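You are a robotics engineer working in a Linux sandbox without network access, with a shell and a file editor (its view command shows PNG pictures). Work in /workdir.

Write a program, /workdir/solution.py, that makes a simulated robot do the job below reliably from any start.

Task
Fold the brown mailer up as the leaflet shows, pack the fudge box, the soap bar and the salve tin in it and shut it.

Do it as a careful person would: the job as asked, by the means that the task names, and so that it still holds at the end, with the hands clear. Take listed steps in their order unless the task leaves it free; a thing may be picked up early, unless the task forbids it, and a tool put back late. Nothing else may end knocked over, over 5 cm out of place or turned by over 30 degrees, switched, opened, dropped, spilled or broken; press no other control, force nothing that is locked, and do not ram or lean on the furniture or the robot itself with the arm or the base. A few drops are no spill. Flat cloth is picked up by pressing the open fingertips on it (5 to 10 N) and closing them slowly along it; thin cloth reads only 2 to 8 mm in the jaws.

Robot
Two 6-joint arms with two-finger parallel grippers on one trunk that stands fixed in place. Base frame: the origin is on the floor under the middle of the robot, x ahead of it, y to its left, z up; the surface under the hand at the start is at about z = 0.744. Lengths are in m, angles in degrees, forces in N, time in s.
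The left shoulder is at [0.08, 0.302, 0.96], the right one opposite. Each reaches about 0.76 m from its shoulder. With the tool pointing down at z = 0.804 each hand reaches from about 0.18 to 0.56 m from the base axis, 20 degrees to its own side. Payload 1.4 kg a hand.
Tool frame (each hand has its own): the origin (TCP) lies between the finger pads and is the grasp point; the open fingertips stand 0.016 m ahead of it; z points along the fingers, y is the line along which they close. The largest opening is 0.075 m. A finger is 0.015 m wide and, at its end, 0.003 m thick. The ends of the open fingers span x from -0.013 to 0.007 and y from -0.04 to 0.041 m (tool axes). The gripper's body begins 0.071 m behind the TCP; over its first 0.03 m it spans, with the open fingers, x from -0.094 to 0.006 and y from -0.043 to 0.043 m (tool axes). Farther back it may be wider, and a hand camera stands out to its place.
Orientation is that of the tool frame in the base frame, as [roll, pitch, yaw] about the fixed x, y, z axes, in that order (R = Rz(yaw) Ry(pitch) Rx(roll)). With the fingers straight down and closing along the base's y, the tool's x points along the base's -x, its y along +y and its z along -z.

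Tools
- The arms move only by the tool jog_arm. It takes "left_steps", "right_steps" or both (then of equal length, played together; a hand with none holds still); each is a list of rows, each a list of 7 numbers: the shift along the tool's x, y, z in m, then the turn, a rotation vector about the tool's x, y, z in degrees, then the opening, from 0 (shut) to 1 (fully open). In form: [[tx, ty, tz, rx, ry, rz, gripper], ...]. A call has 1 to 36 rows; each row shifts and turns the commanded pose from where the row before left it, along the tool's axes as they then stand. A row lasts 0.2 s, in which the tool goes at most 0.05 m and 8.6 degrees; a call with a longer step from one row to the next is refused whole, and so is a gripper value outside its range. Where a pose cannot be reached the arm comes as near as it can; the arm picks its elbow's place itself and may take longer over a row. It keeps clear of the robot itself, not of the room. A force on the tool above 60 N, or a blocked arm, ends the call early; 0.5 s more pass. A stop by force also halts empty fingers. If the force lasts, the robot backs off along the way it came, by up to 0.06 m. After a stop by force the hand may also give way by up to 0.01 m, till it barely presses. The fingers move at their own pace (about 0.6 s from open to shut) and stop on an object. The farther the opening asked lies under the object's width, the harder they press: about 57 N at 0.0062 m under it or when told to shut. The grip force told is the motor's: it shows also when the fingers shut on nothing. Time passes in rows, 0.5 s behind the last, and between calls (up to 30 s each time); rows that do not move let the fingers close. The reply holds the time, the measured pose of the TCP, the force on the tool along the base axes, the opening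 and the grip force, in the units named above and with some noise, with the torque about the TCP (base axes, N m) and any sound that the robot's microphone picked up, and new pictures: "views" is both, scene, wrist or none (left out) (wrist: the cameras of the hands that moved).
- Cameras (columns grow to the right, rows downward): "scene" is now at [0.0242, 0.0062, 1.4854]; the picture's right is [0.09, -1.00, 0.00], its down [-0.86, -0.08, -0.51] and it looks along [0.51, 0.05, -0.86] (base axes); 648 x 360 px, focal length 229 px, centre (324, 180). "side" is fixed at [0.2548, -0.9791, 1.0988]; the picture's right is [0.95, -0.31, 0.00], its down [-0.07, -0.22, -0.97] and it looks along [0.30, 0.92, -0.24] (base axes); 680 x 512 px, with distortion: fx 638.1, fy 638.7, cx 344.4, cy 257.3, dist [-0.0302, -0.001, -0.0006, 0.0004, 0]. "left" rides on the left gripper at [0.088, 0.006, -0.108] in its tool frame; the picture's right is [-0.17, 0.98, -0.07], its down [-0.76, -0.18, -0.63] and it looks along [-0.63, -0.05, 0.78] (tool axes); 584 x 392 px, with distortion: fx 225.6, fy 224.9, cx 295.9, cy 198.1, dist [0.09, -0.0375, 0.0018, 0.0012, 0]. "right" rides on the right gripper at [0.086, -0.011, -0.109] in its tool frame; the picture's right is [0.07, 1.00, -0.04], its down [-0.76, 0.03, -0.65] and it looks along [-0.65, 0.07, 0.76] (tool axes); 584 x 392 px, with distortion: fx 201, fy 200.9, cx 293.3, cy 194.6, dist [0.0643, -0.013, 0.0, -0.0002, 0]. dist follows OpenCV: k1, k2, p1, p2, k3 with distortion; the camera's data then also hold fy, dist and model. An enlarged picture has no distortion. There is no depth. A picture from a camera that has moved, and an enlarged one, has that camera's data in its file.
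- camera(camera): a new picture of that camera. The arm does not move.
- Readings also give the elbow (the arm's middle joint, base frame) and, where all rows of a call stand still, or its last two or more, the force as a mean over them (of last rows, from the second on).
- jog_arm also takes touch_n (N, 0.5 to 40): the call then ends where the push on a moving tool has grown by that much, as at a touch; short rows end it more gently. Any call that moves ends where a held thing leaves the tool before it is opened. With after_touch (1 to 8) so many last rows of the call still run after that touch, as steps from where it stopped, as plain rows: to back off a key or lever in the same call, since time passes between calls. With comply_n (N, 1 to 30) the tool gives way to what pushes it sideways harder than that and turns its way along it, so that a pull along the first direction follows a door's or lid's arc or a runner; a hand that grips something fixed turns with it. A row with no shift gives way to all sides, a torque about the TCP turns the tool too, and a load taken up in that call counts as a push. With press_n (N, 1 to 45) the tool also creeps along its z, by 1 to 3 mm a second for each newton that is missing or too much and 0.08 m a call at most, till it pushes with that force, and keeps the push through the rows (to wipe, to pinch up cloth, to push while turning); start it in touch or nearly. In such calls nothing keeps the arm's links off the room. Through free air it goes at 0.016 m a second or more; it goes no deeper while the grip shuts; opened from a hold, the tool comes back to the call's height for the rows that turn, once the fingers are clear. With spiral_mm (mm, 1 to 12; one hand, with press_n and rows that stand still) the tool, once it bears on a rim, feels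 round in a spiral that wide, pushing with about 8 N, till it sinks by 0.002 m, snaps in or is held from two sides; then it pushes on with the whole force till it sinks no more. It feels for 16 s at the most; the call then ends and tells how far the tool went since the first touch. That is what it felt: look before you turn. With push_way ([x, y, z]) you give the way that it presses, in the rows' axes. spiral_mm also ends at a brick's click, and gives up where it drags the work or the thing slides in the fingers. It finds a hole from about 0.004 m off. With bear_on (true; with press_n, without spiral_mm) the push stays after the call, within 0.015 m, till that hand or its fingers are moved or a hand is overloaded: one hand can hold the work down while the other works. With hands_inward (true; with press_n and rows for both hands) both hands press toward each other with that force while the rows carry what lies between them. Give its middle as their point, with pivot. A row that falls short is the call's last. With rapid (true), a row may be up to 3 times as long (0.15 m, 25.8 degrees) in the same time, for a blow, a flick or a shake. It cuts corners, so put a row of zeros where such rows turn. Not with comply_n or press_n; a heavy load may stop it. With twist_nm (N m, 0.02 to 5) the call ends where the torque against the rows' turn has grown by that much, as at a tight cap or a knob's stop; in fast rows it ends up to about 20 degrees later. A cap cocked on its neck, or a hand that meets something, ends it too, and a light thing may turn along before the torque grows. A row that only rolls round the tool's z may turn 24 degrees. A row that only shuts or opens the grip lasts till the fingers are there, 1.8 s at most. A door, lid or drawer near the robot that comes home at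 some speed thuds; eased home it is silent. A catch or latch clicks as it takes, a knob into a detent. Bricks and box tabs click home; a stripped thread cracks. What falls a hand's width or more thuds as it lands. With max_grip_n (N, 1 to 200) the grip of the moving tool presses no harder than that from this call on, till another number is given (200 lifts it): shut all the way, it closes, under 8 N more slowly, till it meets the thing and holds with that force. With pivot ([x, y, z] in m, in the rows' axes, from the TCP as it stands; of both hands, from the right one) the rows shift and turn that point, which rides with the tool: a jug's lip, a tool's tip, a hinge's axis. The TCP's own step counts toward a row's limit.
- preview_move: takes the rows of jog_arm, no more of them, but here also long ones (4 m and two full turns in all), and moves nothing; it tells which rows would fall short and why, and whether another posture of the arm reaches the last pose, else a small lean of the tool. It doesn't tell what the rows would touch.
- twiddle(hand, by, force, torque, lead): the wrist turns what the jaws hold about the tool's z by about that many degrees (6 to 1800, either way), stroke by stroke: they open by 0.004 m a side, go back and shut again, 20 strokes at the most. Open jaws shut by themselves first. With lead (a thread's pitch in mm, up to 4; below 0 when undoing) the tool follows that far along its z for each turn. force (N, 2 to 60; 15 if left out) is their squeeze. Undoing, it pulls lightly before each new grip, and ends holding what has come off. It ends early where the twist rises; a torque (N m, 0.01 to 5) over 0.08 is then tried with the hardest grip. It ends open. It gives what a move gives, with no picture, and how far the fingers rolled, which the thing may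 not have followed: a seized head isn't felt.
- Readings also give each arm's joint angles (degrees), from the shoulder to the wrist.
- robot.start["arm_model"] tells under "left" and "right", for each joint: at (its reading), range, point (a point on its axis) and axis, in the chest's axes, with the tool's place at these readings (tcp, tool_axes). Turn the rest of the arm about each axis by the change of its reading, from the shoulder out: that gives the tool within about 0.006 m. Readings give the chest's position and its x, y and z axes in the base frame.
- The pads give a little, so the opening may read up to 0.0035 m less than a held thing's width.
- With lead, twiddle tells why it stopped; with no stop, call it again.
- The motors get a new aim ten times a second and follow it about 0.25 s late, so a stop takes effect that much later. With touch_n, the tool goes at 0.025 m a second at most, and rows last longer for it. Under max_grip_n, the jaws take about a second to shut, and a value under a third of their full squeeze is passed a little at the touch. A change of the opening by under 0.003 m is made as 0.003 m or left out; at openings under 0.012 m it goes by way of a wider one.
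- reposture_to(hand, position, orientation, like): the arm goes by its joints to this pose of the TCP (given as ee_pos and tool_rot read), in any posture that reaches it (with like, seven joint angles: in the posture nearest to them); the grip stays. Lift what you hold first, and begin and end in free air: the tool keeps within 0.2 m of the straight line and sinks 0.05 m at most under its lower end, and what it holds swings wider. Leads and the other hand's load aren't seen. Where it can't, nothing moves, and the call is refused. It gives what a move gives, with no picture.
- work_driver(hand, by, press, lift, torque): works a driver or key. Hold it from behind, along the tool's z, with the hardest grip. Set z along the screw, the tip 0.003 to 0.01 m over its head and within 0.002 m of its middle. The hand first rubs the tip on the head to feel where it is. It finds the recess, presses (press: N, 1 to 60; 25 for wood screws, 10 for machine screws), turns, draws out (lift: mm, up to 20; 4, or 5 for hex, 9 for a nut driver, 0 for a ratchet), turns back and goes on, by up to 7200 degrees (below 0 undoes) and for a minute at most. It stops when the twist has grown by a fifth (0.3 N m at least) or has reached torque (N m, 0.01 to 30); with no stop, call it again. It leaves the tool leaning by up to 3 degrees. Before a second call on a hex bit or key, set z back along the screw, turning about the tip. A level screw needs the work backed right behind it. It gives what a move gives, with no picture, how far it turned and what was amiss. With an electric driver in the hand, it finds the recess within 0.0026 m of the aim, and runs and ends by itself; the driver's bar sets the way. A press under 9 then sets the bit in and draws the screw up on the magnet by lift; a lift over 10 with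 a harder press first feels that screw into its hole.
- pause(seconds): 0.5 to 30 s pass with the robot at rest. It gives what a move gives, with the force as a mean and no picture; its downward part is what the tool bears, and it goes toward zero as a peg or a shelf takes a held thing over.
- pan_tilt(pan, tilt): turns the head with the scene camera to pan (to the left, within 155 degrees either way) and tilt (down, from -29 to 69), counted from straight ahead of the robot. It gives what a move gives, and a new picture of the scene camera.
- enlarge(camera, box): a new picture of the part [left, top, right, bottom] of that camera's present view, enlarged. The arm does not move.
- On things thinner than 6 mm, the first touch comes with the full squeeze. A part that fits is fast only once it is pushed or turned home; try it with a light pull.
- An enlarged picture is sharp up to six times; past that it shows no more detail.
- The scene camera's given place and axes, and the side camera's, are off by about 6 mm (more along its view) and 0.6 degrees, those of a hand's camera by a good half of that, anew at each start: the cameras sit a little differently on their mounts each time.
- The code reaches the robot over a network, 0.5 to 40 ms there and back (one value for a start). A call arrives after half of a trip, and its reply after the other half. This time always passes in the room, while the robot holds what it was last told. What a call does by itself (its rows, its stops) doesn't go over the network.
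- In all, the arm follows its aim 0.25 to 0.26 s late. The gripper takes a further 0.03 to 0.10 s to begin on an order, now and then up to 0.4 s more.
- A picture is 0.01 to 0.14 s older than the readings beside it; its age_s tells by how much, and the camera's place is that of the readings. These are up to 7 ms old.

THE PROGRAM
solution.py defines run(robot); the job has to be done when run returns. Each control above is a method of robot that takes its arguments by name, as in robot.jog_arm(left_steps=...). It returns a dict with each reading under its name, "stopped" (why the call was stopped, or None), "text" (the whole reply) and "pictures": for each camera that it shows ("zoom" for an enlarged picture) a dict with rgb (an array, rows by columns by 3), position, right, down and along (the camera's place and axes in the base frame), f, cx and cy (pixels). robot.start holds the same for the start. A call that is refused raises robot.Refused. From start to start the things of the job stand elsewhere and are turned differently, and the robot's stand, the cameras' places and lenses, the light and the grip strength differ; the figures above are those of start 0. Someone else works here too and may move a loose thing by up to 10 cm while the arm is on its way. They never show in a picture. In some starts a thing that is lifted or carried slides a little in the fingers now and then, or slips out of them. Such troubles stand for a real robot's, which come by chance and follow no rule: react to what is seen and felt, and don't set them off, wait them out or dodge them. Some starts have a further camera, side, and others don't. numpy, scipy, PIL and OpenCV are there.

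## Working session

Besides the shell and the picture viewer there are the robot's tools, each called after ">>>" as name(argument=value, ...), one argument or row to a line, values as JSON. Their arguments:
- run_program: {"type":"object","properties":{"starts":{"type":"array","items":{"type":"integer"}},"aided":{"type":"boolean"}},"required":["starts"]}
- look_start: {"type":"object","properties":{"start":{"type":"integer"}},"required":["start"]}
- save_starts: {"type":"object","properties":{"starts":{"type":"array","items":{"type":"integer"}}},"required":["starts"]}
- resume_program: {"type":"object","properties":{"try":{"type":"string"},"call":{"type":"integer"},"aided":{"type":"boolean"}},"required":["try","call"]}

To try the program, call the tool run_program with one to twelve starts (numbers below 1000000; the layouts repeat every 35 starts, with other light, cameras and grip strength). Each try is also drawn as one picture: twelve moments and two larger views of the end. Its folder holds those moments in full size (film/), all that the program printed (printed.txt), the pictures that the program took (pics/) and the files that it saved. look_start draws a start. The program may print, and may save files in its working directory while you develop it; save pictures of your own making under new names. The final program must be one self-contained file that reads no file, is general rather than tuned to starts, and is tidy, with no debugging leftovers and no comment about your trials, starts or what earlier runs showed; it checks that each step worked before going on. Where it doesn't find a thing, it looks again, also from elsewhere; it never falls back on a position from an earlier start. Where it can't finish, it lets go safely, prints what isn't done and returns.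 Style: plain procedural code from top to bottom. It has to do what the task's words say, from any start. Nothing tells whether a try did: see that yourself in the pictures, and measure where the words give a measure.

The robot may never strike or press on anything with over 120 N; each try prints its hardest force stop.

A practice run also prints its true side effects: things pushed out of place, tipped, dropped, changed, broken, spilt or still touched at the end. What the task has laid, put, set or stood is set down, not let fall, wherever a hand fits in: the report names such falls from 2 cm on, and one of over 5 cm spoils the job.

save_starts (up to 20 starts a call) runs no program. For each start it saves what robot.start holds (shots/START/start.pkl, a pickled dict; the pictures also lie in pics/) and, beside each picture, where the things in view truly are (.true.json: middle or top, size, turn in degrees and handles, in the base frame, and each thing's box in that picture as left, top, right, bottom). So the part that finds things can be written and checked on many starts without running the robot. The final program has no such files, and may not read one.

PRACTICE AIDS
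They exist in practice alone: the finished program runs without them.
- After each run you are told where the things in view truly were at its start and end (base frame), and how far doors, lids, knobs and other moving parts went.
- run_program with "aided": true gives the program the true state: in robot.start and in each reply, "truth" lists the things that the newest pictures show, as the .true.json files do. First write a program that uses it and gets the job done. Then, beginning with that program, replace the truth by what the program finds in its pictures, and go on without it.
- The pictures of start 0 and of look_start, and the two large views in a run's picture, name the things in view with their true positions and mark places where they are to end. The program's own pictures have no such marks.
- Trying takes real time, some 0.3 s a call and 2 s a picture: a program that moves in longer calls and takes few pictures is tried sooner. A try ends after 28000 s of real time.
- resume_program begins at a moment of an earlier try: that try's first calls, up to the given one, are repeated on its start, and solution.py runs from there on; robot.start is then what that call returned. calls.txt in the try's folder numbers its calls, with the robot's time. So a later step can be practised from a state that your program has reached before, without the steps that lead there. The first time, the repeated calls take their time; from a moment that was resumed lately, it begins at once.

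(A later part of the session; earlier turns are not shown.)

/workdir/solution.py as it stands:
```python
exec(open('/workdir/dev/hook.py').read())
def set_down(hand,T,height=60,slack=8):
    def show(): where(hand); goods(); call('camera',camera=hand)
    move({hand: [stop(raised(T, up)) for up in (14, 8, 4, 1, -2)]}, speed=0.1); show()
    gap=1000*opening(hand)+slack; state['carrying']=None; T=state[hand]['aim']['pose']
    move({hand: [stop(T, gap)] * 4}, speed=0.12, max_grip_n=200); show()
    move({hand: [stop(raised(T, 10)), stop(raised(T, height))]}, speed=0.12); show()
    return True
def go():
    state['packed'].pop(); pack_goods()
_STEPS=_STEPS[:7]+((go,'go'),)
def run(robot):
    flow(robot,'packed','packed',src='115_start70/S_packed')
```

```bash
cd /workdir && cat src/a_base.py
```

```text
"""Fold the brown mailer, pack the fudge box, the soap bar and the salve tin in it, and shut it.

Poses are 4 x 4 matrices in metres. Places on the mailer are given in millimetres in its own frame: the origin
lies on the table under the middle of its floor, y points to the lid and z up.
"""
import re

import cv2
import numpy as np
from scipy.optimize import least_squares
from scipy.spatial.transform import Rotation

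X, Y, Z = np.eye(3)
HANDS = ('left', 'right')
SIDE = {'left': 1.0, 'right': -1.0}
OTHER = {'left': 'right', 'right': 'left'}
state = {}


# ---------------------------------------------------------------- geometry

def mm(*values):
    return np.array(values, float) / 1000


def unit(v):
    v = np.asarray(v, float)
    return v / np.linalg.norm(v, axis=-1, keepdims=True)


def sin(degrees):
    return np.sin(np.radians(degrees))


def cos(degrees):
    return np.cos(np.radians(degrees))


def wrap(degrees):
    return (degrees + 180) % 360 - 180


def heading(v):
    return np.degrees(np.arctan2(v[1], v[0]))


def turn(axis, degrees):
    return cv2.Rodrigues(unit(axis) * np.radians(degrees))[0]


def pose(place=(0, 0, 0), axes=np.eye(3)):
    T = np.eye(4)
    T[:3, :3], T[:3, 3] = axes, place
    return T


def nudge(v):
    """The pose made of a shift and a rotation vector."""
    return pose(v[:3], cv2.Rodrigues(np.array(v[3:], float))[0])


def inverse(T):
    return pose(-T[:3, :3].T @ T[:3, 3], T[:3, :3].T)


def carry(T, points):
    return np.asarray(points, float) @ T[:3, :3].T + T[:3, 3]


def about(point, axis, degrees):
    R = turn(axis, degrees)
    return pose(point - R @ point, R)


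def axes(z, x=None, y=None):
    """Axes with the given z, and x or y as near as may be to the given one."""
    z = unit(z)
    x = np.cross(y, z) if x is None else np.asarray(x, float)
    x = unit(x - z * (z @ x))
    return np.c_[x, np.cross(z, x), z]


def offset(A, B):
    """The shift and the rotation vector that lead from pose A to pose B."""
    return B[:3, 3] - A[:3, 3], Rotation.from_matrix(B[:3, :3] @ A[:3, :3].T).as_rotvec()


def between(A, B, share):
    shift, spin = offset(A, B)
    return pose(A[:3, 3] + share * shift, cv2.Rodrigues(share * spin)[0] @ A[:3, :3])


def require(condition, trouble):
    if not condition:
        raise RuntimeError(trouble)


# ---------------------------------------------------------------- the arms

LOWEST = np.array([-148, -88, 20, -88, 2, -118.0])
HIGHEST = np.array([173, 118, 175, 88, 178, 118.0])
STIFFNESS = np.array([80, 80, 80, 10, 10, 10.0])    # of the joints' servos, N m / rad
FLEX = 0.08                                         # what the links give, as a share of what the servos give
STICTION = np.array([0.2, 0.4, 0.3, 0.27, 0.23, 0.24])
TIP = mm(-3, 0, 16)
HAND_CORNERS = mm(*[(x, s * y, z) for s in (-1, 1) for x, y, z in (
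    (-10, 40, 16), (4, 40, 16), (-100, 45, -46), (-94, 48, -87), (6, 48, -57), (108, 25, -115), (80, 25, -92))])


def links(hand, q):
    """The frames of the six joints and of the tool."""
    s = SIDE[hand]
    T, frames = np.eye(4), []
    for place, axis, angle in (((0.06, 0.3 * s, 0.96), Z, -s * q[0]), ((0.02, 0, 0), Y, q[1]),
                               ((0, 0, 0.264), Y, q[2] - 90), ((0.245, 0, 0.06), Y, q[3] - 90),
                               ((0, 0, -0.074), X, s * (q[4] - 90)), ((0, 0, 0), Z, s * q[5]),
                               ((-0.044, 0, -0.1663), Y, 180)):
        T = T @ pose(place, turn(axis, angle))
        frames.append(T)
    return frames


def joint_angles(hand, T):
    """The joint angles of an ideal arm for a tool pose; a pose that is too far gives a straight elbow."""
    s = SIDE[hand]
    x, z = T[:3, 0], T[:3, 2]
    wrist = T[:3, 3] - 0.1663 * z - 0.044 * x - (0.06, 0.3 * s, 0.96)
    out = unit(wrist * (1, 1, 0))
    across = np.cross(Z, out)
    link = unit(z - across * (across @ z))
    end = wrist - 0.074 * link - 0.02 * out
    upper, fore = 0.264, np.hypot(0.245, 0.06)
    bend = np.arccos(np.clip((end @ end - upper ** 2 - fore ** 2) / (2 * upper * fore), -1, 1))
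    shoulder = np.arctan2(end @ out, end[2]) - np.arctan2(fore * np.sin(bend), upper + fore * np.cos(bend))
    elbow = bend + np.arctan2(0.06, 0.245)
    pitch = np.arctan2(link @ out, link[2]) - shoulder - elbow
    unrolled = np.cross(across, link)
    roll = -s * np.arctan2(np.cross(unrolled, x) @ z, unrolled @ x)
    return wrap(np.degrees([-s * np.arctan2(out[1], out[0]), shoulder, elbow, pitch,
                            np.pi / 2 + s * np.arcsin(across @ z), roll]))


def torques(hand, frames, point, force):
    """The joint torques that a force at a point on the hand makes."""
    s = SIDE[hand]
    spindles = [F[:3, :3] @ a for F, a in zip(frames, (-s * Z, Y, Y, Y, s * X, s * Z))]
    levers = [point - F[:3, 3] for F in frames[:6]]
    return (np.cross(levers, force) * spindles).sum(1)


def sag(hand, q):
    frames = links(hand, q)
    return FLEX * np.degrees(torques(hand, frames, carry(frames[5], mm(0, 0, -25)), -14 * Z) / STIFFNESS)


def true_pose(hand, q, arm):
    """Where the tool is when the joints read q, given the arm's calibration."""
    return arm['base'] @ links(hand, q + arm['zeros'] + sag(hand, q))[-1]


def true_angles(hand, T):
    return joint_angles(hand, inverse(state[hand]['base']) @ T)


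def leeway(hand, T):
    """The room that a tool pose leaves: degrees to the nearest joint limit, or mm to the robot's own stand."""
    q = true_angles(hand, T) - state[hand]['zeros']
    frames = links(hand, q)
    balls = np.r_[carry(frames[-1], mm((0, 0, 0), (88, 0, -108), (-44, 0, -75), (-44, 0, -166))), [frames[3][:3, 3]]]
    clear = 1000 * np.linalg.norm(np.maximum(balls[:, ::2] - (0.145, 0.92), 0), axis=1) - (35, 38, 62, 55, 35)
    return min((q - LOWEST).min(), (HIGHEST - q).min(), clear.min())


def read_pose(hand):
    reply = state['reply']
    return pose(reply[hand + '_ee_pos'], Rotation.from_euler('xyz', reply[hand + '_tool_rot'], True).as_matrix())


def tool_pose(hand):
    return true_pose(hand, joint_angles(hand, read_pose(hand)), state[hand])


def opening(hand):
    return state['reply'][hand + '_opening']


def tool_at(point, R, part=TIP):
    """The tool pose with axes R that puts a part of the hand on a point."""
    return pose(point - R @ part, R)


# ---------------------------------------------------------------- moving

def call(name, **arguments):
    reply = getattr(state['robot'], name)(**arguments)
    if 'left_ee_pos' in reply:
        state['reply'] = reply
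        state['clicks'] += sum(line.count('click') for line in reply['text'].splitlines() if line.startswith('heard'))
    return reply


def stop(T, gap=None, force=(0, 0, 0), part=TIP):
    """A point of a path: the tool pose, the opening in mm, and the force that a part of the hand exerts there."""
    return {'pose': T, 'gap': gap, 'force': np.array(force, float), 'part': part}


def next_row(hand, aim):
    """The jog row to an aim. It leads the soft joints by what their friction and the wanted force take."""
    arm = state[hand]
    q = true_angles(hand, aim['pose'])
    arm['lead'] = np.clip(arm['lead'] + 2 * (q - true_angles(hand, arm['aim']['pose'])), -STICTION, STICTION)
    frames = links(hand, q)
    load = torques(hand, frames, carry(frames[-1], aim['part']), aim['force'])
    q = q - arm['zeros'] - sag(hand, q) + arm['lead'] + (1 + FLEX) * np.degrees(load / STIFFNESS)
    order = links(hand, np.clip(q, LOWEST + 0.5, HIGHEST - 0.5))[-1]
    shift, spin = offset(np.eye(4), inverse(arm['order']) @ order)
    arm['order'], arm['aim'] = order, aim
    return [float(v) for v in (*shift, *np.degrees(spin), np.clip(aim['gap'] / 75, 0, 1))]


def settle(hand):
    """Order an arm to stay where it is, so that the pose from which its next rows count is known."""
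    for _ in range(4):
        reply = state['reply']
        state[hand].update(order=read_pose(hand), aim=stop(tool_pose(hand), 1000 * opening(hand)), lead=np.zeros(6))
        try:
            call('reposture_to', hand=hand, position=reply[hand + '_ee_pos'], orientation=reply[hand + '_tool_rot'],
                 like=reply[hand + '_joint angles'])
            return
        except state['robot'].Refused:
            away = [*read_pose(hand)[:3, :3].T @ mm(10, 10 * SIDE[hand], 10), 0, 0, 0, np.clip(opening(hand) / 0.075, 0, 1)]
            call('jog_arm', **{hand + '_steps': [[float(v) for v in away]]})


def move(paths, speed=0.2, spin=40, wait=0, **options):
    """Take one or both hands through their stops, in step. Returns False if the robot ended the move early."""
    aims = {hand: [state[hand]['aim']] for hand in paths}
    for hand, (aim,) in aims.items():
        if not aim['force'].any():
            state[hand]['lead'] += 2 * (true_angles(hand, aim['pose']) - true_angles(hand, tool_pose(hand)))
    for i in range(max(len(path) for path in paths.values())):
        legs = {hand: (aims[hand][-1], path[min(i, len(path) - 1)]) for hand, path in paths.items()}
        seconds = 0.2
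        for a, b in legs.values():
            far, wide = np.linalg.norm(offset(a['pose'], b['pose']), axis=1)
            seconds = max(seconds, far / speed, np.degrees(wide) / spin, np.linalg.norm(b['force'] - a['force']) / 30)
        count = int(np.ceil(seconds / 0.2 - 0.05))
        for hand, (a, b) in legs.items():
            gap = a['gap'] if b['gap'] is None else b['gap']
            for u in np.arange(1, count + 1) / count:
                aims[hand].append(stop(between(a['pose'], b['pose'], u), a['gap'] + u * (gap - a['gap']),
                                       a['force'] + u * (b['force'] - a['force']),
                                       a['part'] if a['force'].any() and not b['force'].any() else b['part']))
    aims = {hand: path[1:] + path[-1:] * round(wait / 0.2) for hand, path in aims.items()}
    while len(aims[next(iter(aims))]):
        rows = {hand + '_steps': [next_row(hand, aim) for aim in path[:36]] for hand, path in aims.items()}
        steps = np.concatenate(list(rows.values()))
        rapid = np.linalg.norm(steps[:, :3], axis=1).max() > 0.049 or np.linalg.norm(steps[:, 3:6], axis=1).max() > 8.5
        reply = call('jog_arm', **rows, **options, **({'rapid': True} if rapid else {}))
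        done = 36
        for hand in paths:
            if reply['stopped'] or hand + ' hand out of reach' in reply['text']:
                settle(hand)
        require(all(float(far) < 0.03 for far in re.findall(r'short by ([\d.]+) m', reply['text'])), 'an arm fell short')
        if reply['stopped']:
            flap_gave = re.search(r'row (\d+).*held thing left', reply['stopped'])
            require(flap_gave, 'an arm was stopped on its way')
            if state['carrying']:
                return False
            done = int(flap_gave.group(1))
        aims = {hand: path[done:] or path[-1:] * bool(reply['stopped']) for hand, path in aims.items()}
    return True


def set_gap(hand, gap, **options):
    """Open or shut a hand where it is, and wait till the fingers are there."""
    move({hand: [dict(state[hand]['aim'], gap=value) for value in (None, gap, gap)]}, **options)


def swing(hand, T, floor, gap=None, start=None):
    """Stops along the joints' direct way to a pose, raised where the hand would come below a height."""
    start = state[hand]['aim']['pose'] if start is None else start
    a, b = true_angles(hand, start), true_angles(hand, T)
    path = []
    for u in np.linspace(0, 1, 2 + int(np.abs(b - a).max() / 14))[1:-1]:
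        P = state[hand]['base'] @ links(hand, a + u * (b - a))[-1]
        path.append(stop(pose(Z * max(0, floor - carry(P, HAND_CORNERS)[:, 2].min())) @ P, gap))
    return path + [stop(T, gap)]


def park():
    """Both arms swing out of the scene camera's view."""
    move({hand: swing(hand, state[hand]['base'] @ links(hand, [-65, 5, 85, 75, 90, 0])[-1], 0.9, 75)
          for hand in HANDS}, speed=0.5, spin=100)


def take_over(robot):
    state.clear()
    state.update(robot=robot, reply=robot.start, carrying=None, clicks=0, goods={}, packed={}, locked=[])
    for hand in HANDS:
        state[hand] = {'base': np.eye(4), 'zeros': np.zeros(6), 'mount': np.eye(4)}
        settle(hand)
```

```bash
cd /workdir && cat src/g_pack.py src/i_run.py dev/hook.py
```

```text
# ---------------------------------------------------------------- packing

OUTWARD_IN_BOX = {'fudge box': -X, 'soap bar': X, 'salve tin': Y}


def look_inside():
    """See which of the goods are in the box, and between which corners, in mm, each of them lies."""
    observe({})
    picture, camera = close_up(on(0, 0, 30), 0.11)
    x, y = np.meshgrid(np.arange(-92, 93), np.arange(-58, 59))
    points = carry(state['mailer'], np.stack([x, y, 0 * x + 23], -1) / 1000)
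    rgb = cv2.blur(colours_at(picture, pixels(picture, camera, points)), (3, 3))
    card = np.median(colours_at(picture, pixels(picture, camera, [[on(a, 57, 52) for a in range(-70, 71)]]))[0], 0)
    hue, green, light = np.moveaxis(tints(rgb, card) - tints(card, card), 2, 0)
    state['packed'] = {}
    for name, mask in zip(GOODS, ((hue < -0.12) & (green < 0.13) & (light > -0.3), (green > 0.18) & (hue < 0.3) & (light > -0.9),
                                  (hue > 0.7) & (light > -0.25))):
        mask = cv2.morphologyEx(cv2.morphologyEx(mask.astype(np.uint8), cv2.MORPH_CLOSE, disc(4)), cv2.MORPH_OPEN, disc(4)) > 0
        if mask.sum() > 400:
            state['packed'][name] = np.percentile(np.c_[x[mask], y[mask]], (0.1, 99.9), 0)


def berth(name):
    """Where an item lies in the box, in mm from the middle: the tin between the others, and all clear of the wings."""
    fudge, soap, tin = (1000 * state['goods'][kind]['size'][1] for kind in GOODS)
    half, packed = min(79, (fudge + soap + tin + 12) / 2), state['packed']
    if name == 'salve tin' and len(packed) == 2:
        return np.clip((packed['fudge box'][1, 0] + packed['soap bar'][0, 0]) / 2, -20, 20)
    return {'fudge box': fudge / 2 - half, 'soap bar': half - soap / 2, 'salve tin': 0}[name]


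def inside_box(hand, name, inward=0, up=0):
    """The tool pose that brings an item to the box's floor. The hand leans off the near wall, so one edge lands first."""
    out = OUTWARD_IN_BOX[name]
    spot, yaw = np.array([berth(name), 1 + 5 * out[1], 3]) - inward * out, 90 + 90 * ACROSS[hand] * out[1]
    level = grip_pose(state['mailer'] @ pose(spot / 1000 + TALL * Z, turn(Z, yaw)), PACKING_PITCH[0])
    return raised(about(on(*spot - 500 * state['goods'][name]['size'][1] * out), way(*np.cross(out, Z)), 16) @ level, up)


def put_in(name):
    """Bring an item into the box, unless it isn't gripped or slips out on the way."""
    taken = pick_up(name, PACKING_PITCH)
    if taken is None:
        return
    hand = taken[0]
    if fly(hand, aside(hand, inside_box(hand, name, 14, 35))):
        observe({})
        over = pose(way(0, -0.02, 0)) @ inside_box(hand, name, 14, 78)
        way_down = [inside_box(hand, name, *at) for at in ((14, 76), (14, 72), (14, 68), (12, 50), (8, 34), (3, 28))]
        if move({hand: [stop(T) for T in [aside(hand, over), over] + way_down]}, wait=0.4):
            look(hand)
            set_down(hand, pose(0.7 * lag(hand) * (1, 1, 0)) @ inside_box(hand, name), 12)
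            move({hand: [stop(T) for T in way_down[:1:-1] + [over]]})
            stand_by(hand)
            return
    open_and_rise(hand, 50)
    stand_by(hand)


def pack_goods():
    look_inside()
    for name in GOODS:
        for _ in range(7):
            if name in state['packed']:
                break
            if astray(box_place()) > 2:
                hold_front('right')
                release('right')
            find_item(name)
            if choose_grip(name, state['goods'][name]['pose'], PACKING_PITCH) is None:
                put_aside(name)
            else:
                put_in(name)
                look_inside(); inbox()
        require(name in state['packed'], f'the {name} cannot be packed')


# ---------------------------------------------------------------- the job

def get_ready():
    park()
    survey()
    for hand in HANDS:
        calibrate(hand)
    chart_table()


def retreat():
    """After trouble, the hands stop pressing, put back what they carry, let go and leave the work."""
    for hand in HANDS:
        settle(hand)
    if state['carrying']:
        hand, grip = state['carrying']
        T = state[hand]['aim']['pose'].copy()
        T[2, 3] = state['table'] + 0.1
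        if move({hand: [stop(T), stop(aside(hand, T))]}) and fly(hand, raised(grip, 40)):
            set_down(hand, grip)
        state['carrying'] = None
    for hand in HANDS:
        set_gap(hand, max(26, 1000 * opening(hand)), max_grip_n=200)
        if np.linalg.norm(carry(tool_pose(hand), TIP) - on(0, 30, 60)) < 0.27:
            let_go(hand)
    park()


STEPS = (
    (get_ready, 'finding the flat mailer'),
    (clear_table, 'making room for it'),
    (lay_square, 'laying it square'),
    (fold_front_wall, 'raising the front wall'),
    (fold_back_wall, 'raising the back wall'),
    (fold_ears, 'folding the ears in'),
    (fold_sides, 'rolling the side walls over them'),
    (pack_goods, 'packing the goods'),
    (fold_wings, "folding the lid's wings"),
    (shut_lid, 'shutting the lid'),
)


def run(robot):
    take_over(robot)
    done, setbacks = 0, 0
    while done < len(STEPS) and setbacks < 3:
        try:
            if setbacks and done > 2:
                observe(dict(state['folds']))
            STEPS[done][0]()
            done, setbacks = done + 1, 0
        except (RuntimeError, robot.Refused) as trouble:
            print(f'Trouble in {STEPS[done][1]}: {trouble}')
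            setbacks += 1
            try:
                retreat()
            except (RuntimeError, robot.Refused) as trouble:
                print(f'Trouble in drawing back: {trouble}')
    if done < len(STEPS):
        print('Not done: ' + ', '.join(words for _, words in STEPS[done:]) + '.')
# dev harness: exec'd by the dev solution.py
import glob,pickle,time,os,traceback
for _f in sorted(glob.glob('/workdir/src/*.py')): exec(compile(open(_f).read(),_f,'exec'))
np.set_printoptions(precision=4,suppress=True,linewidth=170,legacy='1.25')
DEV={'n':0,'truth':{},'t0':time.time()}
_call=call
def short(n): return n.replace('brown mailer ','').replace('brown mailer','floor').replace('lid wing','wing').replace('tuck flap','tuck')
def call(name,**kw):
    r=_call(name,**kw); DEV['n']+=1; DEV['last']=r
    DEV['truth'].update({short(t['name']):t for t in r.get('truth') or []})
    if name in('jog_arm','pause'):
        odd=[l for l in r['text'].split('\n') if not l.startswith(('t:','left_','right_','chest','head','left joints','right joints'))]
        if odd or r['stopped']: print(DEV['n'],'NOTE',str(odd)[:230],r['stopped'])
    return r
def true_folds(): return {k:v['now'] for k,v in DEV['truth'].items() if 'now' in v}
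def abbr(d): return ' '.join(''.join(w[0] for w in k.split())+f'={v:.0f}' for k,v in d.items() if abs(v)>0.9)
def truth(tag=''):
    call('camera',camera='scene'); b=DEV['truth'].get('floor')
    print(DEV['n'],tag,f"t={state['reply']['t']:.0f}",(b['centre'],b['yaw'],b['tilt']) if b else '',abbr(true_folds()))
def where(hand,tag=''):
    a=state[hand]['aim']; T=tool_pose(hand); Mi=inverse(state['mailer']); r=state['reply']
    p=carry(Mi@T,a['part'])*1000
    print(DEV['n'],tag,hand,'at',np.round(p,1),'err',np.round(p-carry(Mi@a['pose'],a['part'])*1000,1),'F',np.round(-Mi[:3,:3]@r.get(hand+'_mean force',r[hand+'_force']),1),'gap',round(opening(hand)*1000,1),'q',np.round(true_angles(hand,T)))
def side(point=(0,0,40),radius=0.16,cam='side'):
    pic=DEV['cams'].get(cam) if cam=='side' else state['scene']
    if pic is None: return
    P=carry(state['mailer'],mm(*point)); C=camera_pose(pic); size=np.array(pic['rgb'].shape[1::-1])
    half=size*np.clip(pic['f']*radius/carry(inverse(C),P)[2]/size[1],1/12,1/2); m=np.clip(pixels(pic,C,P),half,size-half)
    return call('enlarge',camera=cam,box=[int(round(v)) for v in (*(m-half),*(m+half))])
def save(tag):
    pickle.dump(({k:v for k,v in state.items() if k!='robot'},DEV),open(f"S_{tag}.pkl",'wb')); print('SAVED',tag,'at call',DEV['n'],f"t={state['reply']['t']:.0f} real={time.time()-DEV['t0']:.0f}")
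def load(robot):
    """find the saved state that this resume starts from"""
    s=robot.start
    for f in sorted(glob.glob('/workdir/runs/*/S_*.pkl'),reverse=True):
        a,b=pickle.load(open(f,'rb')); r=a['reply']
        if abs(r['t']-s['t'])<0.3 and all(np.abs(np.array(r[h+'_ee_pos'])-s[h+'_ee_pos']).max()<0.001 for h in HANDS):
            state.clear(); state.update(carrying=False,clicks=0,goods={},locked=[],packed=[]); state.update(a,robot=robot); DEV.update(b,t0=time.time()); print('resumed',f); return
    raise SystemExit('no saved state for t=%s'%s['t'])
def begin(robot):
    DEV['cams']=robot.start['pictures']; _take(robot)
def mark(tag):
    call('pause',seconds=0.5); save(tag)
_lb=locate_blank
def locate_blank():
    _lb(); M=state['mailer']; print(DEV['n'],'blank',np.round(M[:2,3]*1000),round(heading(M[:,0]),1),end=' | ')
_fa=fit_arm
def fit_arm(hand,s):
    a=_fa(hand,s); e=np.array([np.concatenate(offset(true_pose(hand,q,a),c@inverse(m@a['mount']))) for q,m,c in s]); print(hand,len(s),'rms',np.round(e.std(0)[:3]*1000,1)); return a
_mv=move
def move(paths,*a,**k):
    r=_mv(paths,*a,**k)
    if DEV.get('trace'):
        for h in paths:
            if DEV['trace'] in (1,h): where(h)
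    return r
def eye(hand,part,radius=0.012):
    pic=DEV['cams'][hand]; mount=DEV.setdefault('mount'+hand,None)
    if mount is None:
        pic=call('camera',camera=hand)['pictures'][hand]; mount=DEV['mount'+hand]=inverse(read_pose(hand))@camera_pose(pic)
    size=np.array(pic['rgb'].shape[1::-1]); half=size*np.clip(pic['f']*radius/carry(inverse(mount),part)[2]/size[1],1/16,1/2); m=np.clip(pixels(pic,mount,part),half,size-half)
    return call('enlarge',camera=hand,box=[int(round(v)) for v in (*(m-half),*(m+half))])
def true_place():
    """mailer pose from the true middles of the flat panels (truth frame)"""
    call('camera',camera='scene'); T=DEV['truth']; fo=true_folds(); P=panel_poses(np.eye(4),fo); seen=[short(t['name']) for t in DEV['last']['truth']]
    a=[];b=[]
    for n in seen:
        if n in PANELS:
            o=PANELS[n]['outline']; c=(o.min(0)+o.max(0))/2
            a.append(carry(P[n],c)); b.append(T[n]['centre'])
    a=np.array(a);b=np.array(b); A=a-a.mean(0);B=b-b.mean(0); yaw=np.degrees(np.arctan2((A[:,0]*B[:,1]-A[:,1]*B[:,0]).sum(),(A[:,:2]*B[:,:2]).sum()))
    R=turn(Z,yaw); return pose(b.mean(0)-R@a.mean(0),R)
def cheat():
    T=true_place()
    if 'world' not in DEV: DEV['world']=state['mailer']@inverse(T)
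    M=DEV['world']@T; M[2,3]=state['table']; d=inverse(state['mailer'])@M; state['mailer']=M; state['folds']={**dict.fromkeys(PANELS,0.0),**true_folds()}
    print(DEV['n'],f"t={state['reply']['t']:.0f} cheat: moved",np.round(d[:2,3]*1000,1),round(heading(d[:,0]),1),abbr(state['folds']))
def some(*keys):
    if 'side' in DEV['cams']: call('camera',camera='side')
    call('camera',camera='scene'); f=true_folds(); print('    ',' '.join(''.join(w[0] for w in k.split())+f'={v:.0f}' for k,v in f.items() if any(q in k for q in keys)))
def look(h): where(h); side((ACROSS[h]*90,0,80),0.14); some(h,'t wall','k wall','lid')
def look2(h): where(h); side((0,0,110),0.17); some('lid','tuck','wing','k wall')
def wrapf(name,after):
    f=globals()[name]
    def g(*a,**k):
        r=f(*a,**k); after(r,*a,**k); return r
    globals()[name]=g
def _item(it): return None if it is None else (it['name'],np.round(it['pose'][:2,3]*1000),round(heading(it['pose'][:,0])),np.round(it['size']*1000),round(it['doubt'],1))
def now(): return f"{DEV['n']} t={state['reply']['t']:.0f}"
wrapf('see_item',lambda r,*a,**k: print(now(),'see',a[0],_item(r)))
wrapf('pick_up',lambda r,*a,**k: print(now(),'pick',a[0],r and (r[0],round(opening(r[0])*1000,1))))
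wrapf('set_down',lambda r,*a,**k: print(now(),'set',r,np.round(a[1][:2,3]*1000)))
wrapf('plan_push',lambda r,*a,**k: print(now(),'push',r and (r[0],np.round(state['expected'][:2,3]*1000),round(heading(state['expected'][:,0]),1))))
_observe=observe; _fm=fit_mailer
def fit_mailer(pic,cam,*e):
    DEV['view']=(pic,cam); r=_fm(pic,cam,*e); DEV['match']=r[2]; return r
def observe(expected):
    import inspect
    tag=inspect.stack()[1].function; prior=(state['mailer'].copy(),dict(state['folds']))
    try: _observe(expected)
    finally:
        d=inverse(prior[0])@state['mailer']; f=state['folds']; pic,cam=DEV.pop('view'); M,tf,seen=state['mailer'],f,[]
        line=f"{tag} {now()} moved {d[0,3]*1000:.0f},{d[1,3]*1000:.0f},{heading(d[:,0]):.1f} "+abbr({k:v for k,v in f.items() if k in expected or abs(v-prior[1][k])>3})+(f" match {DEV['match']:.2f}" if DEV['match']<0.985 else '')
        if DEV['truth']:
            T=true_place(); seen=[short(t['name']) for t in DEV['last']['truth']]
            M=DEV.setdefault('world',state['mailer']@inverse(T))@T; M[2,3]=state['table']; e=inverse(M)@state['mailer']; tf={**f,**true_folds()}
            line+=f" | err {e[0,3]*1000:.1f},{e[1,3]*1000:.1f},{heading(e[:,0]):.1f} true "+' '.join(''.join(w[0] for w in k.split())+f'={tf[k]:.0f}' for k in f if k in seen and abs(f[k]-tf[k])>3)
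        print(line)
        pickle.dump(dict(tag=tag,pic=pic,cam=cam,prior=prior,expected=expected,mailer=M,folds=tf,seen=seen,truth=DEV['truth'],world=DEV.get('world'),
            state={k:v for k,v in state.items() if k not in('robot','inside','room','scene')}),open(f"V_{DEV['n']:03d}_{tag}.pkl",'wb'))
def goods():
    if not DEV['truth']: return
    T=true_place()
    print('   goods',[(n.split()[0],np.round(carry(inverse(T),t['centre'])*1000).astype(int).tolist(),round(wrap(t['yaw']-heading(T[:,0]))),t['tilt']) for n,t in DEV['truth'].items() if n in GOODS])
def inbox():
    v=close_up(on(0,0,30),0.11); goods(); print('   seen',{n[:5]:v.T.astype(int).tolist() for n,v in state['packed'].items()}); pickle.dump((v,state['mailer'],state['goods'],DEV['truth'],DEV.get('world')),open(f"B_{DEV['n']}.pkl",'wb'))
def quiet():
    for n in ('look','look2','where','some'): globals()[n]=lambda *a,**k:None
def F(n): return state['folds'].get(n,0)
STAGES='cal clear laid front back ears box packed wings shut'.split()
_run=run; _STEPS=STEPS; _take=take_over
import builtins
def tolog():
    def p(*a,**k):
        with open('log.txt','a') as f: builtins.print(*a,**k,file=f)
        if a and a[0]=='FAILED': builtins.print(*a,**k)
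    globals()['print']=p
def flow(robot,a='cal',b='shut',src=None):
    tolog()
    def stage(tag,f):
        def g():
            try: f()
            except Exception as e:
                print('FAILED',tag,now(),repr(e),[f'{f.name}:{f.lineno}' for f in traceback.extract_tb(e.__traceback__)][1:-1]); raise
            if tag=='laid' and DEV['truth']: DEV['world']=state['mailer']@inverse(true_place())
            if tag=='shut' and DEV['truth']: some('lid','tuck','t wall','k wall','top')
            mark(tag)
        return g
    globals()['STEPS']=[(stage(t,f) if STAGES.index(a)<=i<=STAGES.index(b) else (lambda:None),w) for i,(t,(f,w)) in enumerate(zip(STAGES,_STEPS))]
    globals()['take_over']=begin if a=='cal' else load if src is None else lambda r:load2(r,src)
    _run(robot)
def load2(robot,f):
    a,b=pickle.load(open('/workdir/runs/'+f+'.pkl','rb')); state.clear(); state.update(a,robot=robot); DEV.update(b,t0=time.time()); call('pause',seconds=0.5)
    for h in HANDS: settle(h)
```

```bash
cd /workdir && cat src/d_lay.py src/c_items.py
```

```text
# ---------------------------------------------------------------- laying the blank square before the robot

def on(x, y, z):
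    """A place on the mailer, in mm, as a point in the room."""
    return carry(state['mailer'], mm(x, y, z))


def raised(T, height):
    return pose(mm(0, 0, height)) @ T


def aside(hand, T):
    """A tool pose, moved out to the hand's own side of the work and turned as the arm turns."""
    tip, foot = carry(T, TIP), (0.06, 0.3 * SIDE[hand], 0)
    out = np.array([np.clip(tip[0], 0.35, 0.42), SIDE[hand] * max(0.28, SIDE[hand] * tip[1]), tip[2]])
    return tool_at(out, turn(Z, heading(out - foot) - heading(tip - foot)) @ T[:3, :3])


def travel(targets, floor=110, gap=None):
    """Take hands to their poses. They turn beside the work, so many mm over the table, and come in from there."""
    paths = {}
    for hand, T in targets.items():
        start = aside(hand, state[hand]['aim']['pose'])
        paths[hand] = [stop(start)] + swing(hand, aside(hand, T), state['table'] + floor / 1000, gap, start) + [stop(T)]
    move(paths, spin=80)


def stand_by(*hands):
    """Hands wait beside the work, out of the scene camera's view of it."""
    move({hand: [stop(aside(hand, state[hand]['aim']['pose']))] for hand in hands})


def lift_off(*hands):
    """Hands stop pressing, where they have got to, and rise."""
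    move({hand: [stop(tool_pose(hand)), stop(raised(tool_pose(hand), 95))] for hand in hands}, speed=0.12)


def can_go(hand, T, margin=6):
    """Whether the arm gets to a tool pose, and the hand keeps off the leaflet there, which leans back."""
    corners = carry(T, HAND_CORNERS)
    corners[:, 0] -= 0.3 * (corners[:, 2] - state['table'])
    return look_up('room', corners).min() > 0.012 and leeway(hand, T) > margin


def grip_pose(place, pitch, roll=0):
    """The tool pose that grips an item across its width, the fingers pitched toward its x."""
    R = place[:3, :3] @ turn(X, roll) @ axes((sin(pitch), 0, -cos(pitch)), x=-X)
    return tool_at(carry(place, mm(0, 0, -5)), R, TIP - mm(0, 0, 8))


def choose_grip(name, place, pitches):
    """The best hand, turn of the item's pose, pitch and roll for gripping it there; None if it is out of reach."""
    others = [item_corners(other, item['pose'], item['size']) for other, item in state['goods'].items() if other != name]
    turns = range(0, 360, 20) if name == 'salve tin' else (0, 180, 12, -12, 168, 192)
    hand, options = 'left' if place[1, 3] > 0 else 'right', []
    for yaw, pitch, roll in [(yaw, pitch, roll) for yaw in turns for pitch in pitches for roll in (0, 10, -10)]:
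        T = grip_pose(place @ pose(axes=turn(Z, yaw)), pitch, roll)
        if can_go(hand, T, 5) and can_go(hand, raised(T, 60), 5):
            fingers = carry(T, mm(*[(x, y, z) for y in (-42, 42) for x, z in ((4, -5), (-3, 16), (-25, 0))]))
            crowded = sum(cv2.pointPolygonTest(cv2.convexHull(np.float32(corners[:, :2])), tuple(point[:2]), True) > -0.004
                          for corners in others for point in fingers)
            askew = (roll != 0) + (name != 'salve tin' and yaw % 180 != 0)
            options.append((20 * crowded + 25 * askew + abs(pitch - 15) / 4 - min(leeway(hand, T), 30), yaw, pitch, roll))
    return (hand, *min(options)[1:]) if options else None


def fly(hand, T, gap=None, **options):
    """Take a hand over the table to a pose beside the mailer."""
    return move({hand: swing(hand, T, state['table'] + 0.055, gap)}, speed=0.25, spin=70, **options)


def pick_up(name, pitches):
    """Grip an item and raise it. Returns the hand, the item's pose and the grip's; None if that didn't work."""
    for _ in range(4):
        place = state['goods'][name]['pose']
        choice = choose_grip(name, place, pitches)
        if choice is None:
            return None
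        hand, yaw, pitch, roll = choice
        place = place @ pose(axes=turn(Z, yaw))
        fly(hand, raised(grip_pose(place, pitch, roll), 55), 75, wait=0.6, views='wrist')
        item = see_item(name, *hand_camera(hand), distance_to(place[:, 3]) < 0.15)
        if item is None:
            return None
        state['goods'][name] = item
        turned = wrap(2 * heading(place[:3, :3].T @ item['pose'][:3, 0])) / 2 * (name != 'salve tin')
        if np.linalg.norm(offset(place, item['pose'])[0]) < 0.02 and abs(turned) < 12:
            break
    else:
        return None
    place = pose(item['pose'][:3, 3], turn(Z, turned + wrap(2 * yaw) / 2 * (name != 'salve tin')) @ place[:3, :3])
    grip = grip_pose(place, pitch, roll)
    move({hand: [stop(raised(grip, 40), min(75, 1000 * item['size'][1] + 22)), stop(raised(grip, 8)), stop(grip)]}, speed=0.1)
    move({hand: [stop(grip, 0)]}, wait=1.4, max_grip_n=10)
    width = opening(hand)
    state['carrying'] = (hand, grip) if abs(width - item['size'][1]) < 0.008 else None
    if state['carrying'] and move({hand: [stop(raised(grip, 10)), stop(raised(grip, 40))]}, speed=0.08):
        if abs(opening(hand) - width) < 0.003:
            item['size'] = item['size'] * (width + 0.001) / item['size'][1]
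            return hand, place, grip
    open_and_rise(hand, 75)
    return None


def open_and_rise(hand, gap, height=60):
    state['carrying'] = None
    T = state[hand]['aim']['pose']
    move({hand: [stop(T, gap)] * 4 + [stop(raised(T, 10)), stop(raised(T, height))]}, speed=0.12, max_grip_n=200)


def set_down(hand, T, height=60):
    """Lower what the hand carries till it stands, and let go. False if it slipped out before."""
    held = move({hand: [stop(raised(T, up)) for up in (14, 8, 4, 1, -2)]}, speed=0.1)
    open_and_rise(hand, 1000 * opening(hand) + 7, height)
    return held


HUB = np.array([0.396, 0.036])     # where the middle of the blank lies while it is turned
ANY_PITCH, PACKING_PITCH = (0, 15, 32, 45), (35,)


def elbow_room(points):
    """How far the middle of an item lies from where it would be in the way of the folding."""
    behind_tuck = carry(wall_place(), mm(10, 325, 0))[:2]
    return np.minimum(np.linalg.norm(points[..., :2] - HUB, axis=-1) - 0.33,
                      np.linalg.norm(points[..., :2] - behind_tuck, axis=-1) - 0.115)


def free_places(name, side):
    """Poses on the table, near ones first, where an item is out of the way and easy to take again."""
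    grid = table_grid(CELL) + TALL * Z
    needs = [state['inside'] - 0.075, state['room'] - 0.06, side * grid[..., 1] - 0.1]
    needs += [distance_to(item['pose'][:, 3]) - 0.115 for other, item in state['goods'].items() if other != name]
    wishes = [2 * elbow_room(grid), elbow_room(grid) - 0.04, state['room'] - 0.12, distance_to(on(0, 60, 0)) - 0.32,
              grid[..., 0] - 0.3, 0.56 - grid[..., 0]]
    cost = distance_to(state['goods'][name]['pose'][:, 3]) - 200 * np.minimum(needs, 0).sum(0) - 8 * np.minimum(wishes, 0).sum(0)
    spots = grid[::3, ::3].reshape(-1, 3)[cost[::3, ::3].argsort(None)[:12]]
    return [pose(spot, turn(Z, yaw)) for spot in spots for yaw in (0, 20, -20, 40, -40, 60, -60, 90, -90)]


def put_aside(name):
    """Move an item to where it is out of the way and can be gripped as the packing needs."""
    taken = pick_up(name, ANY_PITCH)
    if taken is not None:
        hand, place, grip = taken
        for spot in free_places(name, SIDE[hand]) + [pose(place[:3, 3])]:
            goal = spot @ pose(axes=place[:3, :3])
            T = goal @ inverse(place) @ grip
            if can_go(hand, T) and can_go(hand, raised(T, 60)) and any(
                    can_go(hand, grip_pose(goal @ pose(axes=turn(Z, yaw)), PACKING_PITCH[0]), 15) for yaw in (0, 180)):
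                break
        if fly(hand, raised(T, 40)):
            set_down(hand, T)
        else:
            open_and_rise(hand, 75)
    find_item(name)


def clear_table():
    """Find the goods, and move those aside that lie where the mailer is folded."""
    for name in GOODS:
        find_item(name)
    for name in sorted(GOODS, key=lambda name: -abs(state['goods'][name]['pose'][1, 3])):
        for _ in range(4):
            if elbow_room(state['goods'][name]['pose'][:3, 3]) < 0:
                put_aside(name)


MIDDLE = mm(0, 60, 0)      # the flat blank's centre of friction
SPREAD = 0.141             # how far from there the friction acts, in the mean


def edge_pushes():
    """Pushes on the blank's straight edges: the fingertip's place, the edge's outward direction, the push's way."""
    roomy = ~np.any([within(name, EDGE_POINTS + 0.016 * EDGE_OUTWARD, 0.012) for name in PANELS], 0)
    straight = np.all([np.any([within(name, EDGE_POINTS + s * np.cross(Z, EDGE_OUTWARD), 0.002) for name in PANELS], 0)
                       for s in (-0.013, 0.013)], 0)
    return [((EDGE_POINTS[i] + 0.004 * EDGE_OUTWARD[i]) * (1, 1, 0), EDGE_OUTWARD[i], turn(Z, slant) @ -EDGE_OUTWARD[i])
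            for i in np.flatnonzero(roomy & straight)[::2] for slant in (-18, 0, 18)]


def pushed(point, push, far):
    """How the blank moves, in its own frame, when a fingertip pushes a point of it so far."""
    rate = np.cross(point - MIDDLE, push)[2] / SPREAD ** 2 + 1e-6
    pivot = MIDDLE + np.cross(Z, push) / rate
    return about(pivot, Z, np.degrees(np.sign(rate) * far / np.linalg.norm(point - pivot)))


def glides(hand, T, ahead):
    """Whether fingertips that bear on the table slide that way, and don't dig in as the soft joints give."""
    frames = links(hand, true_angles(hand, T))
    up, drag = (torques(hand, frames, carry(frames[-1], TIP), force) for force in (Z, ahead))
    return (up * (up - 2.6 * drag) / STIFFNESS).sum() > 0


def pushing_poses(track):
    """A hand and its tool poses that take the shut fingertips along a track on the table; None if none does."""
    for hand in sorted(HANDS, key=lambda hand: -SIDE[hand] * track[:, 1].mean()):
        outs = (track - (0.06, 0.3 * SIDE[hand], 0)) * (1, 1, 0)
        for roll, least in ((85, 5), (45, 0), (0, 0), (85, -15), (45, -12), (105, 50)):
            tilts = np.clip(250 * (np.linalg.norm(outs, axis=1) + 0.044 * cos(roll) - 0.47), least, 55)
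            poses = [tool_at(point, axes(out * sin(tilt) - Z * cos(tilt), x=-out) @ turn(Z, -SIDE[hand] * roll))
                     for point, out, tilt in zip(track, unit(outs), tilts)]
            if (SIDE[hand] * track[:, 1] > -0.03).all() and all(
                    glides(hand, T, ahead) and can_go(hand, T, 8) and can_go(hand, raised(T, 60), 8)
                    for T, ahead in zip(poses, unit(np.gradient(track, axis=0)))):
                return hand, poses
    return None


def plan_push(goal):
    """The push that brings the blank nearest to a pose, as a hand and its tool poses; None if none helps."""
    def cost(place):
        far = np.linalg.norm(carry(place, MIDDLE) - carry(goal, MIDDLE))
        return np.hypot(far + 5 * far ** 2, 0.005 * wrap(heading(place[:, 0]) - heading(goal[:, 0]))) + 5 * far ** 2

    def safety(place):
        outline = carry(place, EDGE_POINTS[::3])
        return min(look_up('room', outline).min() - 0.025, look_up('inside', carry(place, MIDDLE)) - 0.08,
                   outline[:, 0].min() - 0.15, 0)

    start = state['mailer']
    options = [(cost(start @ pushed(point, push, far)) + 0.1 * far, point, outward, push, far)
               for point, outward, push in edge_pushes() for far in (0.012, 0.022, 0.035, 0.05, 0.07, 0.1, 0.13, 0.17, 0.21)]
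    for after, point, outward, push, far in sorted(options, key=lambda option: option[0]):
        if after > cost(start):
            break
        places = [start @ pushed(point, push, u) for u in np.linspace(0, far, 2 + int(far / 0.03))]
        track = np.array([carry(start, point + 0.012 * outward)] + [carry(place, point) for place in places])
        apart = min(np.linalg.norm(track - item['pose'][:3, 3], axis=1).min() for item in state['goods'].values())
        if apart > 0.08 and look_up('inside', track).min() > 0.015 and min(map(safety, places)) > safety(start) - 0.004:
            found = pushing_poses(track)
            if found is not None:
                state['expected'] = places[-1]
                return found
    return None


def push_blank(hand, poses):
    """Shut fingertips land on the table beside the blank and slide along their poses, unless they stick."""
    ways = unit(np.gradient([carry(T, TIP) for T in poses], axis=0))
    path = [stop(raised(T, -1), force=1.1 * ahead - 1.2 * Z) for T, ahead in zip(poses, ways)]
    travel({hand: raised(poses[0], 55)}, floor=55, gap=0)
    move({hand: [stop(raised(poses[0], up)) for up in (14, 6, 1, -3, -5)] + path[1:3]}, speed=0.1)
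    for i in range(3, len(path), 2):
        if np.linalg.norm(lag(hand)) < 0.018:
            move({hand: path[i:i + 2]}, speed=0.1)
    back = pose(-0.005 * ways[-1]) @ tool_pose(hand)
    move({hand: [stop(back, force=-Z), stop(raised(back, 5)), stop(raised(back, 70))]}, speed=0.15)
    stand_by(hand)


def wall_place():
    """Where the mailer lies while its front and back walls are folded: side on, a flap toward each hand."""
    return pose((*HUB, state['table']), turn(Z, -14)) @ pose(-MIDDLE)


def box_place(x=0.41, yaw=-90):
    """Where the mailer stands from then on: its front toward the robot."""
    return pose((x, 0, state['table']), turn(Z, yaw))


def astray(goal):
    """How far the mailer is from a pose, where 1 is a centimetre or three degrees."""
    shift, spin = np.linalg.norm(offset(state['mailer'] @ pose(MIDDLE), goal @ pose(MIDDLE)), axis=1)
    return max(shift / 0.01, np.degrees(spin) / 3)


def lay_square():
    """Push the flat blank, stroke by stroke, to where its front and back walls are folded."""
    for stroke in range(30):
        locate_blank()
        plan = plan_push(wall_place()) if astray(wall_place()) > 1 + stroke / 30 else None
        if plan is None:
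            break
        push_blank(*plan)
    require(astray(wall_place()) < 2.5, 'the flat mailer cannot be laid square')


# ---------------------------------------------------------------- finding the goods

CELL = 0.005
TALL = 0.02
GOODS = {   # usual length and width; hue, greenness and lightness as in tint_doubt(), and how much these vary
    'fudge box': {'size': (0.09, 0.042), 'tint': (0.45, 0.0, 0.95), 'spread': (0.22, 0.06, 0.3)},
    'soap bar': {'size': (0.07, 0.045), 'tint': (0.5, 0.22, 0.55), 'spread': (0.2, 0.09, 0.3)},
    'salve tin': {'size': (0.052, 0.052), 'tint': (1.6, 0.25, 0.7), 'spread': (0.6, 0.2, 0.35)},
}


def disc(radius, hole=0):
    far = np.hypot(*np.mgrid[-radius:radius + 1, -radius:radius + 1])
    return ((far <= radius) & (far >= hole)).astype(np.uint8)


def averaged(image, stencil):
    return cv2.filter2D(image.astype(np.float32), -1, stencil / stencil.sum())


def bluish(rgb):
    return (warmth(rgb) < -0.025) & (rgb[..., 2] - rgb[..., 0] > 6)


def tints(rgb, table):
    """Red over blue against the table's, green over both, and lightness against the table's."""
    own, relative = np.log(rgb + 4), np.log((rgb + 4) / (table + 4))
    return np.stack([relative @ (1, 0, -1), own @ (-0.6, 1, -0.4), relative[..., 1]], -1)


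def tint_doubt(name, rgb, table):
    return (((tints(rgb, table) - GOODS[name]['tint']) / GOODS[name]['spread']) ** 2).sum(-1)


def item_corners(name, place, size):
    angles = np.arange(0, 360, 20)
    ring = np.c_[cos(angles), sin(angles)] if name == 'salve tin' else np.array([(1, 1), (-1, 1), (-1, -1), (1, -1)])
    return carry(place, [(*corner, z) for corner in ring * size / 2 for z in (0, -0.8 * TALL)])


def fit_item(name, picture, camera, rough):
    """The pose of an item's top and its size, from its outline against the table, and the doubt about them."""
    camera, angles, middle = inverse(rough) @ camera, np.arange(0, 360, 5), np.zeros(3)
    lens = camera[:3, 3]
    blur = max(0.001, 0.5 * np.linalg.norm(lens) / picture['f'])
    for _ in range(3):
        rays = middle + np.c_[cos(angles), sin(angles), 0 * angles][:, None] * np.arange(0, 0.08, 0.0007)[:, None]
        rgb = colours_at(picture, pixels(picture, camera, rays))
        if not bluish(rgb[:, 75:]).any():
            return {'doubt': np.inf}
        table, colour = np.median(rgb[:, 75:][bluish(rgb[:, 75:])], 0), rgb[:, :20].mean((0, 1))
        limits = np.clip(tints(colour, table) * (0.5, 0, 0.65), (0.15, 9, 0.33), (0.6, 9, 9))
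        bare = averaged((tints(rgb, table) < limits).all(-1) | (rgb[..., 1] < 0.3 * table[1]), np.ones((1, 9))) > 0.5
        rim = rays[np.arange(len(rays)), bare.argmax(1)][bare.any(1) & ~bare[:, 0]]
        if len(rim) < 30:
            return {'doubt': np.inf}
        middle = (np.percentile(rim, 8, 0) + np.percentile(rim, 92, 0)) / 2

    def shape(v):
        return nudge([v[0], v[1], 0, 0, 0, v[2]]), np.array(GOODS[name]['size']) * (1 + np.clip(v[3], -0.3, 0.3))

    def outside(v, points):
        corners = item_corners(name, *shape(v))
        flat = (lens + (corners - lens) * lens[2] / (lens[2] - corners[:, 2:]))[:, :2]
        hull = flat[cv2.convexHull(flat.astype(np.float32), returnPoints=False).ravel()]
        outward = unit((np.roll(hull, -1, 0) - hull) @ [[0, -1], [1, 0]])
        return (points[..., :2] @ outward.T - (hull * outward).sum(1)).max(-1)

    def misses(v):
        return np.r_[outside(v, rim) / blur - 0.4, 20 * v[3]]

    fit = min((least_squares(misses, (*middle[:2], yaw, 0), loss='cauchy', x_scale=(0.01, 0.01, 0.3, 0.1), ftol=1e-3,
                             max_nfev=30) for yaw in (0, 0.8, 1.6, 2.4)), key=lambda fit: fit.cost)
    goes_on = np.abs(np.log((rgb[np.abs(outside(fit.x, rays) - 0.008) < 0.003] + 4) / (colour + 4))).max(1) < 0.22
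    return {'name': name, 'pose': rough @ shape(fit.x)[0], 'size': shape(fit.x)[1],
            'doubt': tint_doubt(name, colour, table) + (len(angles) - (np.abs(fit.fun) < 2).sum()) / 4
            + (fit.x[3] / 0.1) ** 2 + 60 * goes_on.sum() / (len(goes_on) + 1)}


def see_item(name, picture, camera, region, enlarge=False):
    """Try the places in a region that have an item's colour and the table round them; None if it is at none."""
    grid = table_grid(CELL) + TALL * Z
    rgb = colours_at(picture, pixels(picture, camera, grid))
    weight = bluish(rgb)[..., None] + np.full(3, 0.001)
    table = averaged(rgb * weight, disc(20, 10)) / averaged(weight, disc(20, 10))
    bare = bluish(rgb) & (tints(rgb, table) < (0.25, 9, 0.45)).all(-1)
    ringed = averaged(bare, disc(14, 10))
    doubt = tint_doubt(name, averaged(rgb, disc(3)), table) + 40 * averaged(bare, disc(4))
    doubt = np.where(region & (ringed > 0.3), doubt + 30 * np.maximum(0.8 - ringed, 0) ** 2, np.inf)
    best = {'doubt': 13}
    for _ in range(6):
        if doubt.min() > 20 or best['doubt'] < 5:
            break
        spot = grid[np.unravel_index(doubt.argmin(), doubt.shape)]
        doubt[np.linalg.norm(grid - spot, axis=2) < 0.04] = np.inf
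        view = close_up(spot, 0.11) if enlarge else (picture, camera)
        fit = min((fit_item(kind, *view, pose(spot)) for kind in GOODS), key=lambda fit: fit['doubt'])
        if fit['doubt'] < best['doubt'] and fit['name'] == name:
            best = fit
    return best if 'pose' in best else None


def distance_to(point):
    return np.linalg.norm(table_grid(CELL)[..., :2] - point[:2], axis=2)


def look_up(chart, points):
    """The values of a chart of the table at points."""
    cells = np.clip(np.round((np.asarray(points)[..., :2] + (0, 0.9)) / CELL).astype(int), 0, np.array(state[chart].shape) - 1)
    return state[chart][cells[..., 0], cells[..., 1]]


def chart_table():
    """Chart how far inside the table's edge each place lies, and how far from the leaflet and the wall."""
    picture, camera = scene_picture()
    grid = table_grid(CELL)
    rgb = cv2.blur(colours_at(picture, pixels(picture, camera, grid)), (3, 3))
    blank = np.any([within(name, carry(inverse(state['mailer']), grid), 0.012) for name in PANELS], 0)
    usual = np.median(rgb[(distance_to(on(0, 60, 0)) < 0.3) & bluish(rgb)], 0)
    blue = ((warmth(rgb) < 0.45 * warmth(usual)) & (rgb[..., 2] > 0.3 * usual[2])).astype(np.uint8)
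    _, parts, sizes, _ = cv2.connectedComponentsWithStats(cv2.morphologyEx(blue, cv2.MORPH_OPEN, disc(4)))
    blue = ((parts > 0) & (sizes[parts, cv2.CC_STAT_AREA] > 1500)).astype(np.uint8)
    top = cv2.fillConvexPoly(0 * blue, cv2.convexHull(cv2.findNonZero(blue)), 1)
    blocked = ((blue == 0) & ~blank & (top.cumsum(0) > 16)).astype(np.uint8)
    parts = cv2.connectedComponents(cv2.morphologyEx(blocked, cv2.MORPH_OPEN, disc(3)))[1]
    blocked = (parts > 0) & np.isin(parts, parts[-1])
    state.update(inside=CELL * cv2.distanceTransform(top, cv2.DIST_L2, 5),
                 room=CELL * cv2.distanceTransform((~blocked).astype(np.uint8), cv2.DIST_L2, 5))


def find_item(name):
    """Look for an item with the scene camera, and if it isn't seen, with the hands' cameras."""
    region = cv2.dilate(state['inside'], disc(14)) > 0
    park()
    item = see_item(name, *scene_picture(), region, enlarge=True)
    for hand, x, y in [(hand, x, y) for hand in HANDS for x, y in ((0.33, 0.45), (0.33, 0.2), (0.48, 0.3))]:
        if item is None:
            T = tool_at((x, SIDE[hand] * y, state['table'] + 0.2), axes((2.5 * (x - 0.33), 0, -1), x=-X))
            move({hand: swing(hand, T, state['table'] + 0.18)}, speed=0.35, spin=80, wait=0.4, views='wrist')
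            item = see_item(name, *hand_camera(hand), region & (state['room'] > 0))
            park()
    require(item is not None, f'the {name} cannot be found')
    state['goods'][name] = item
```

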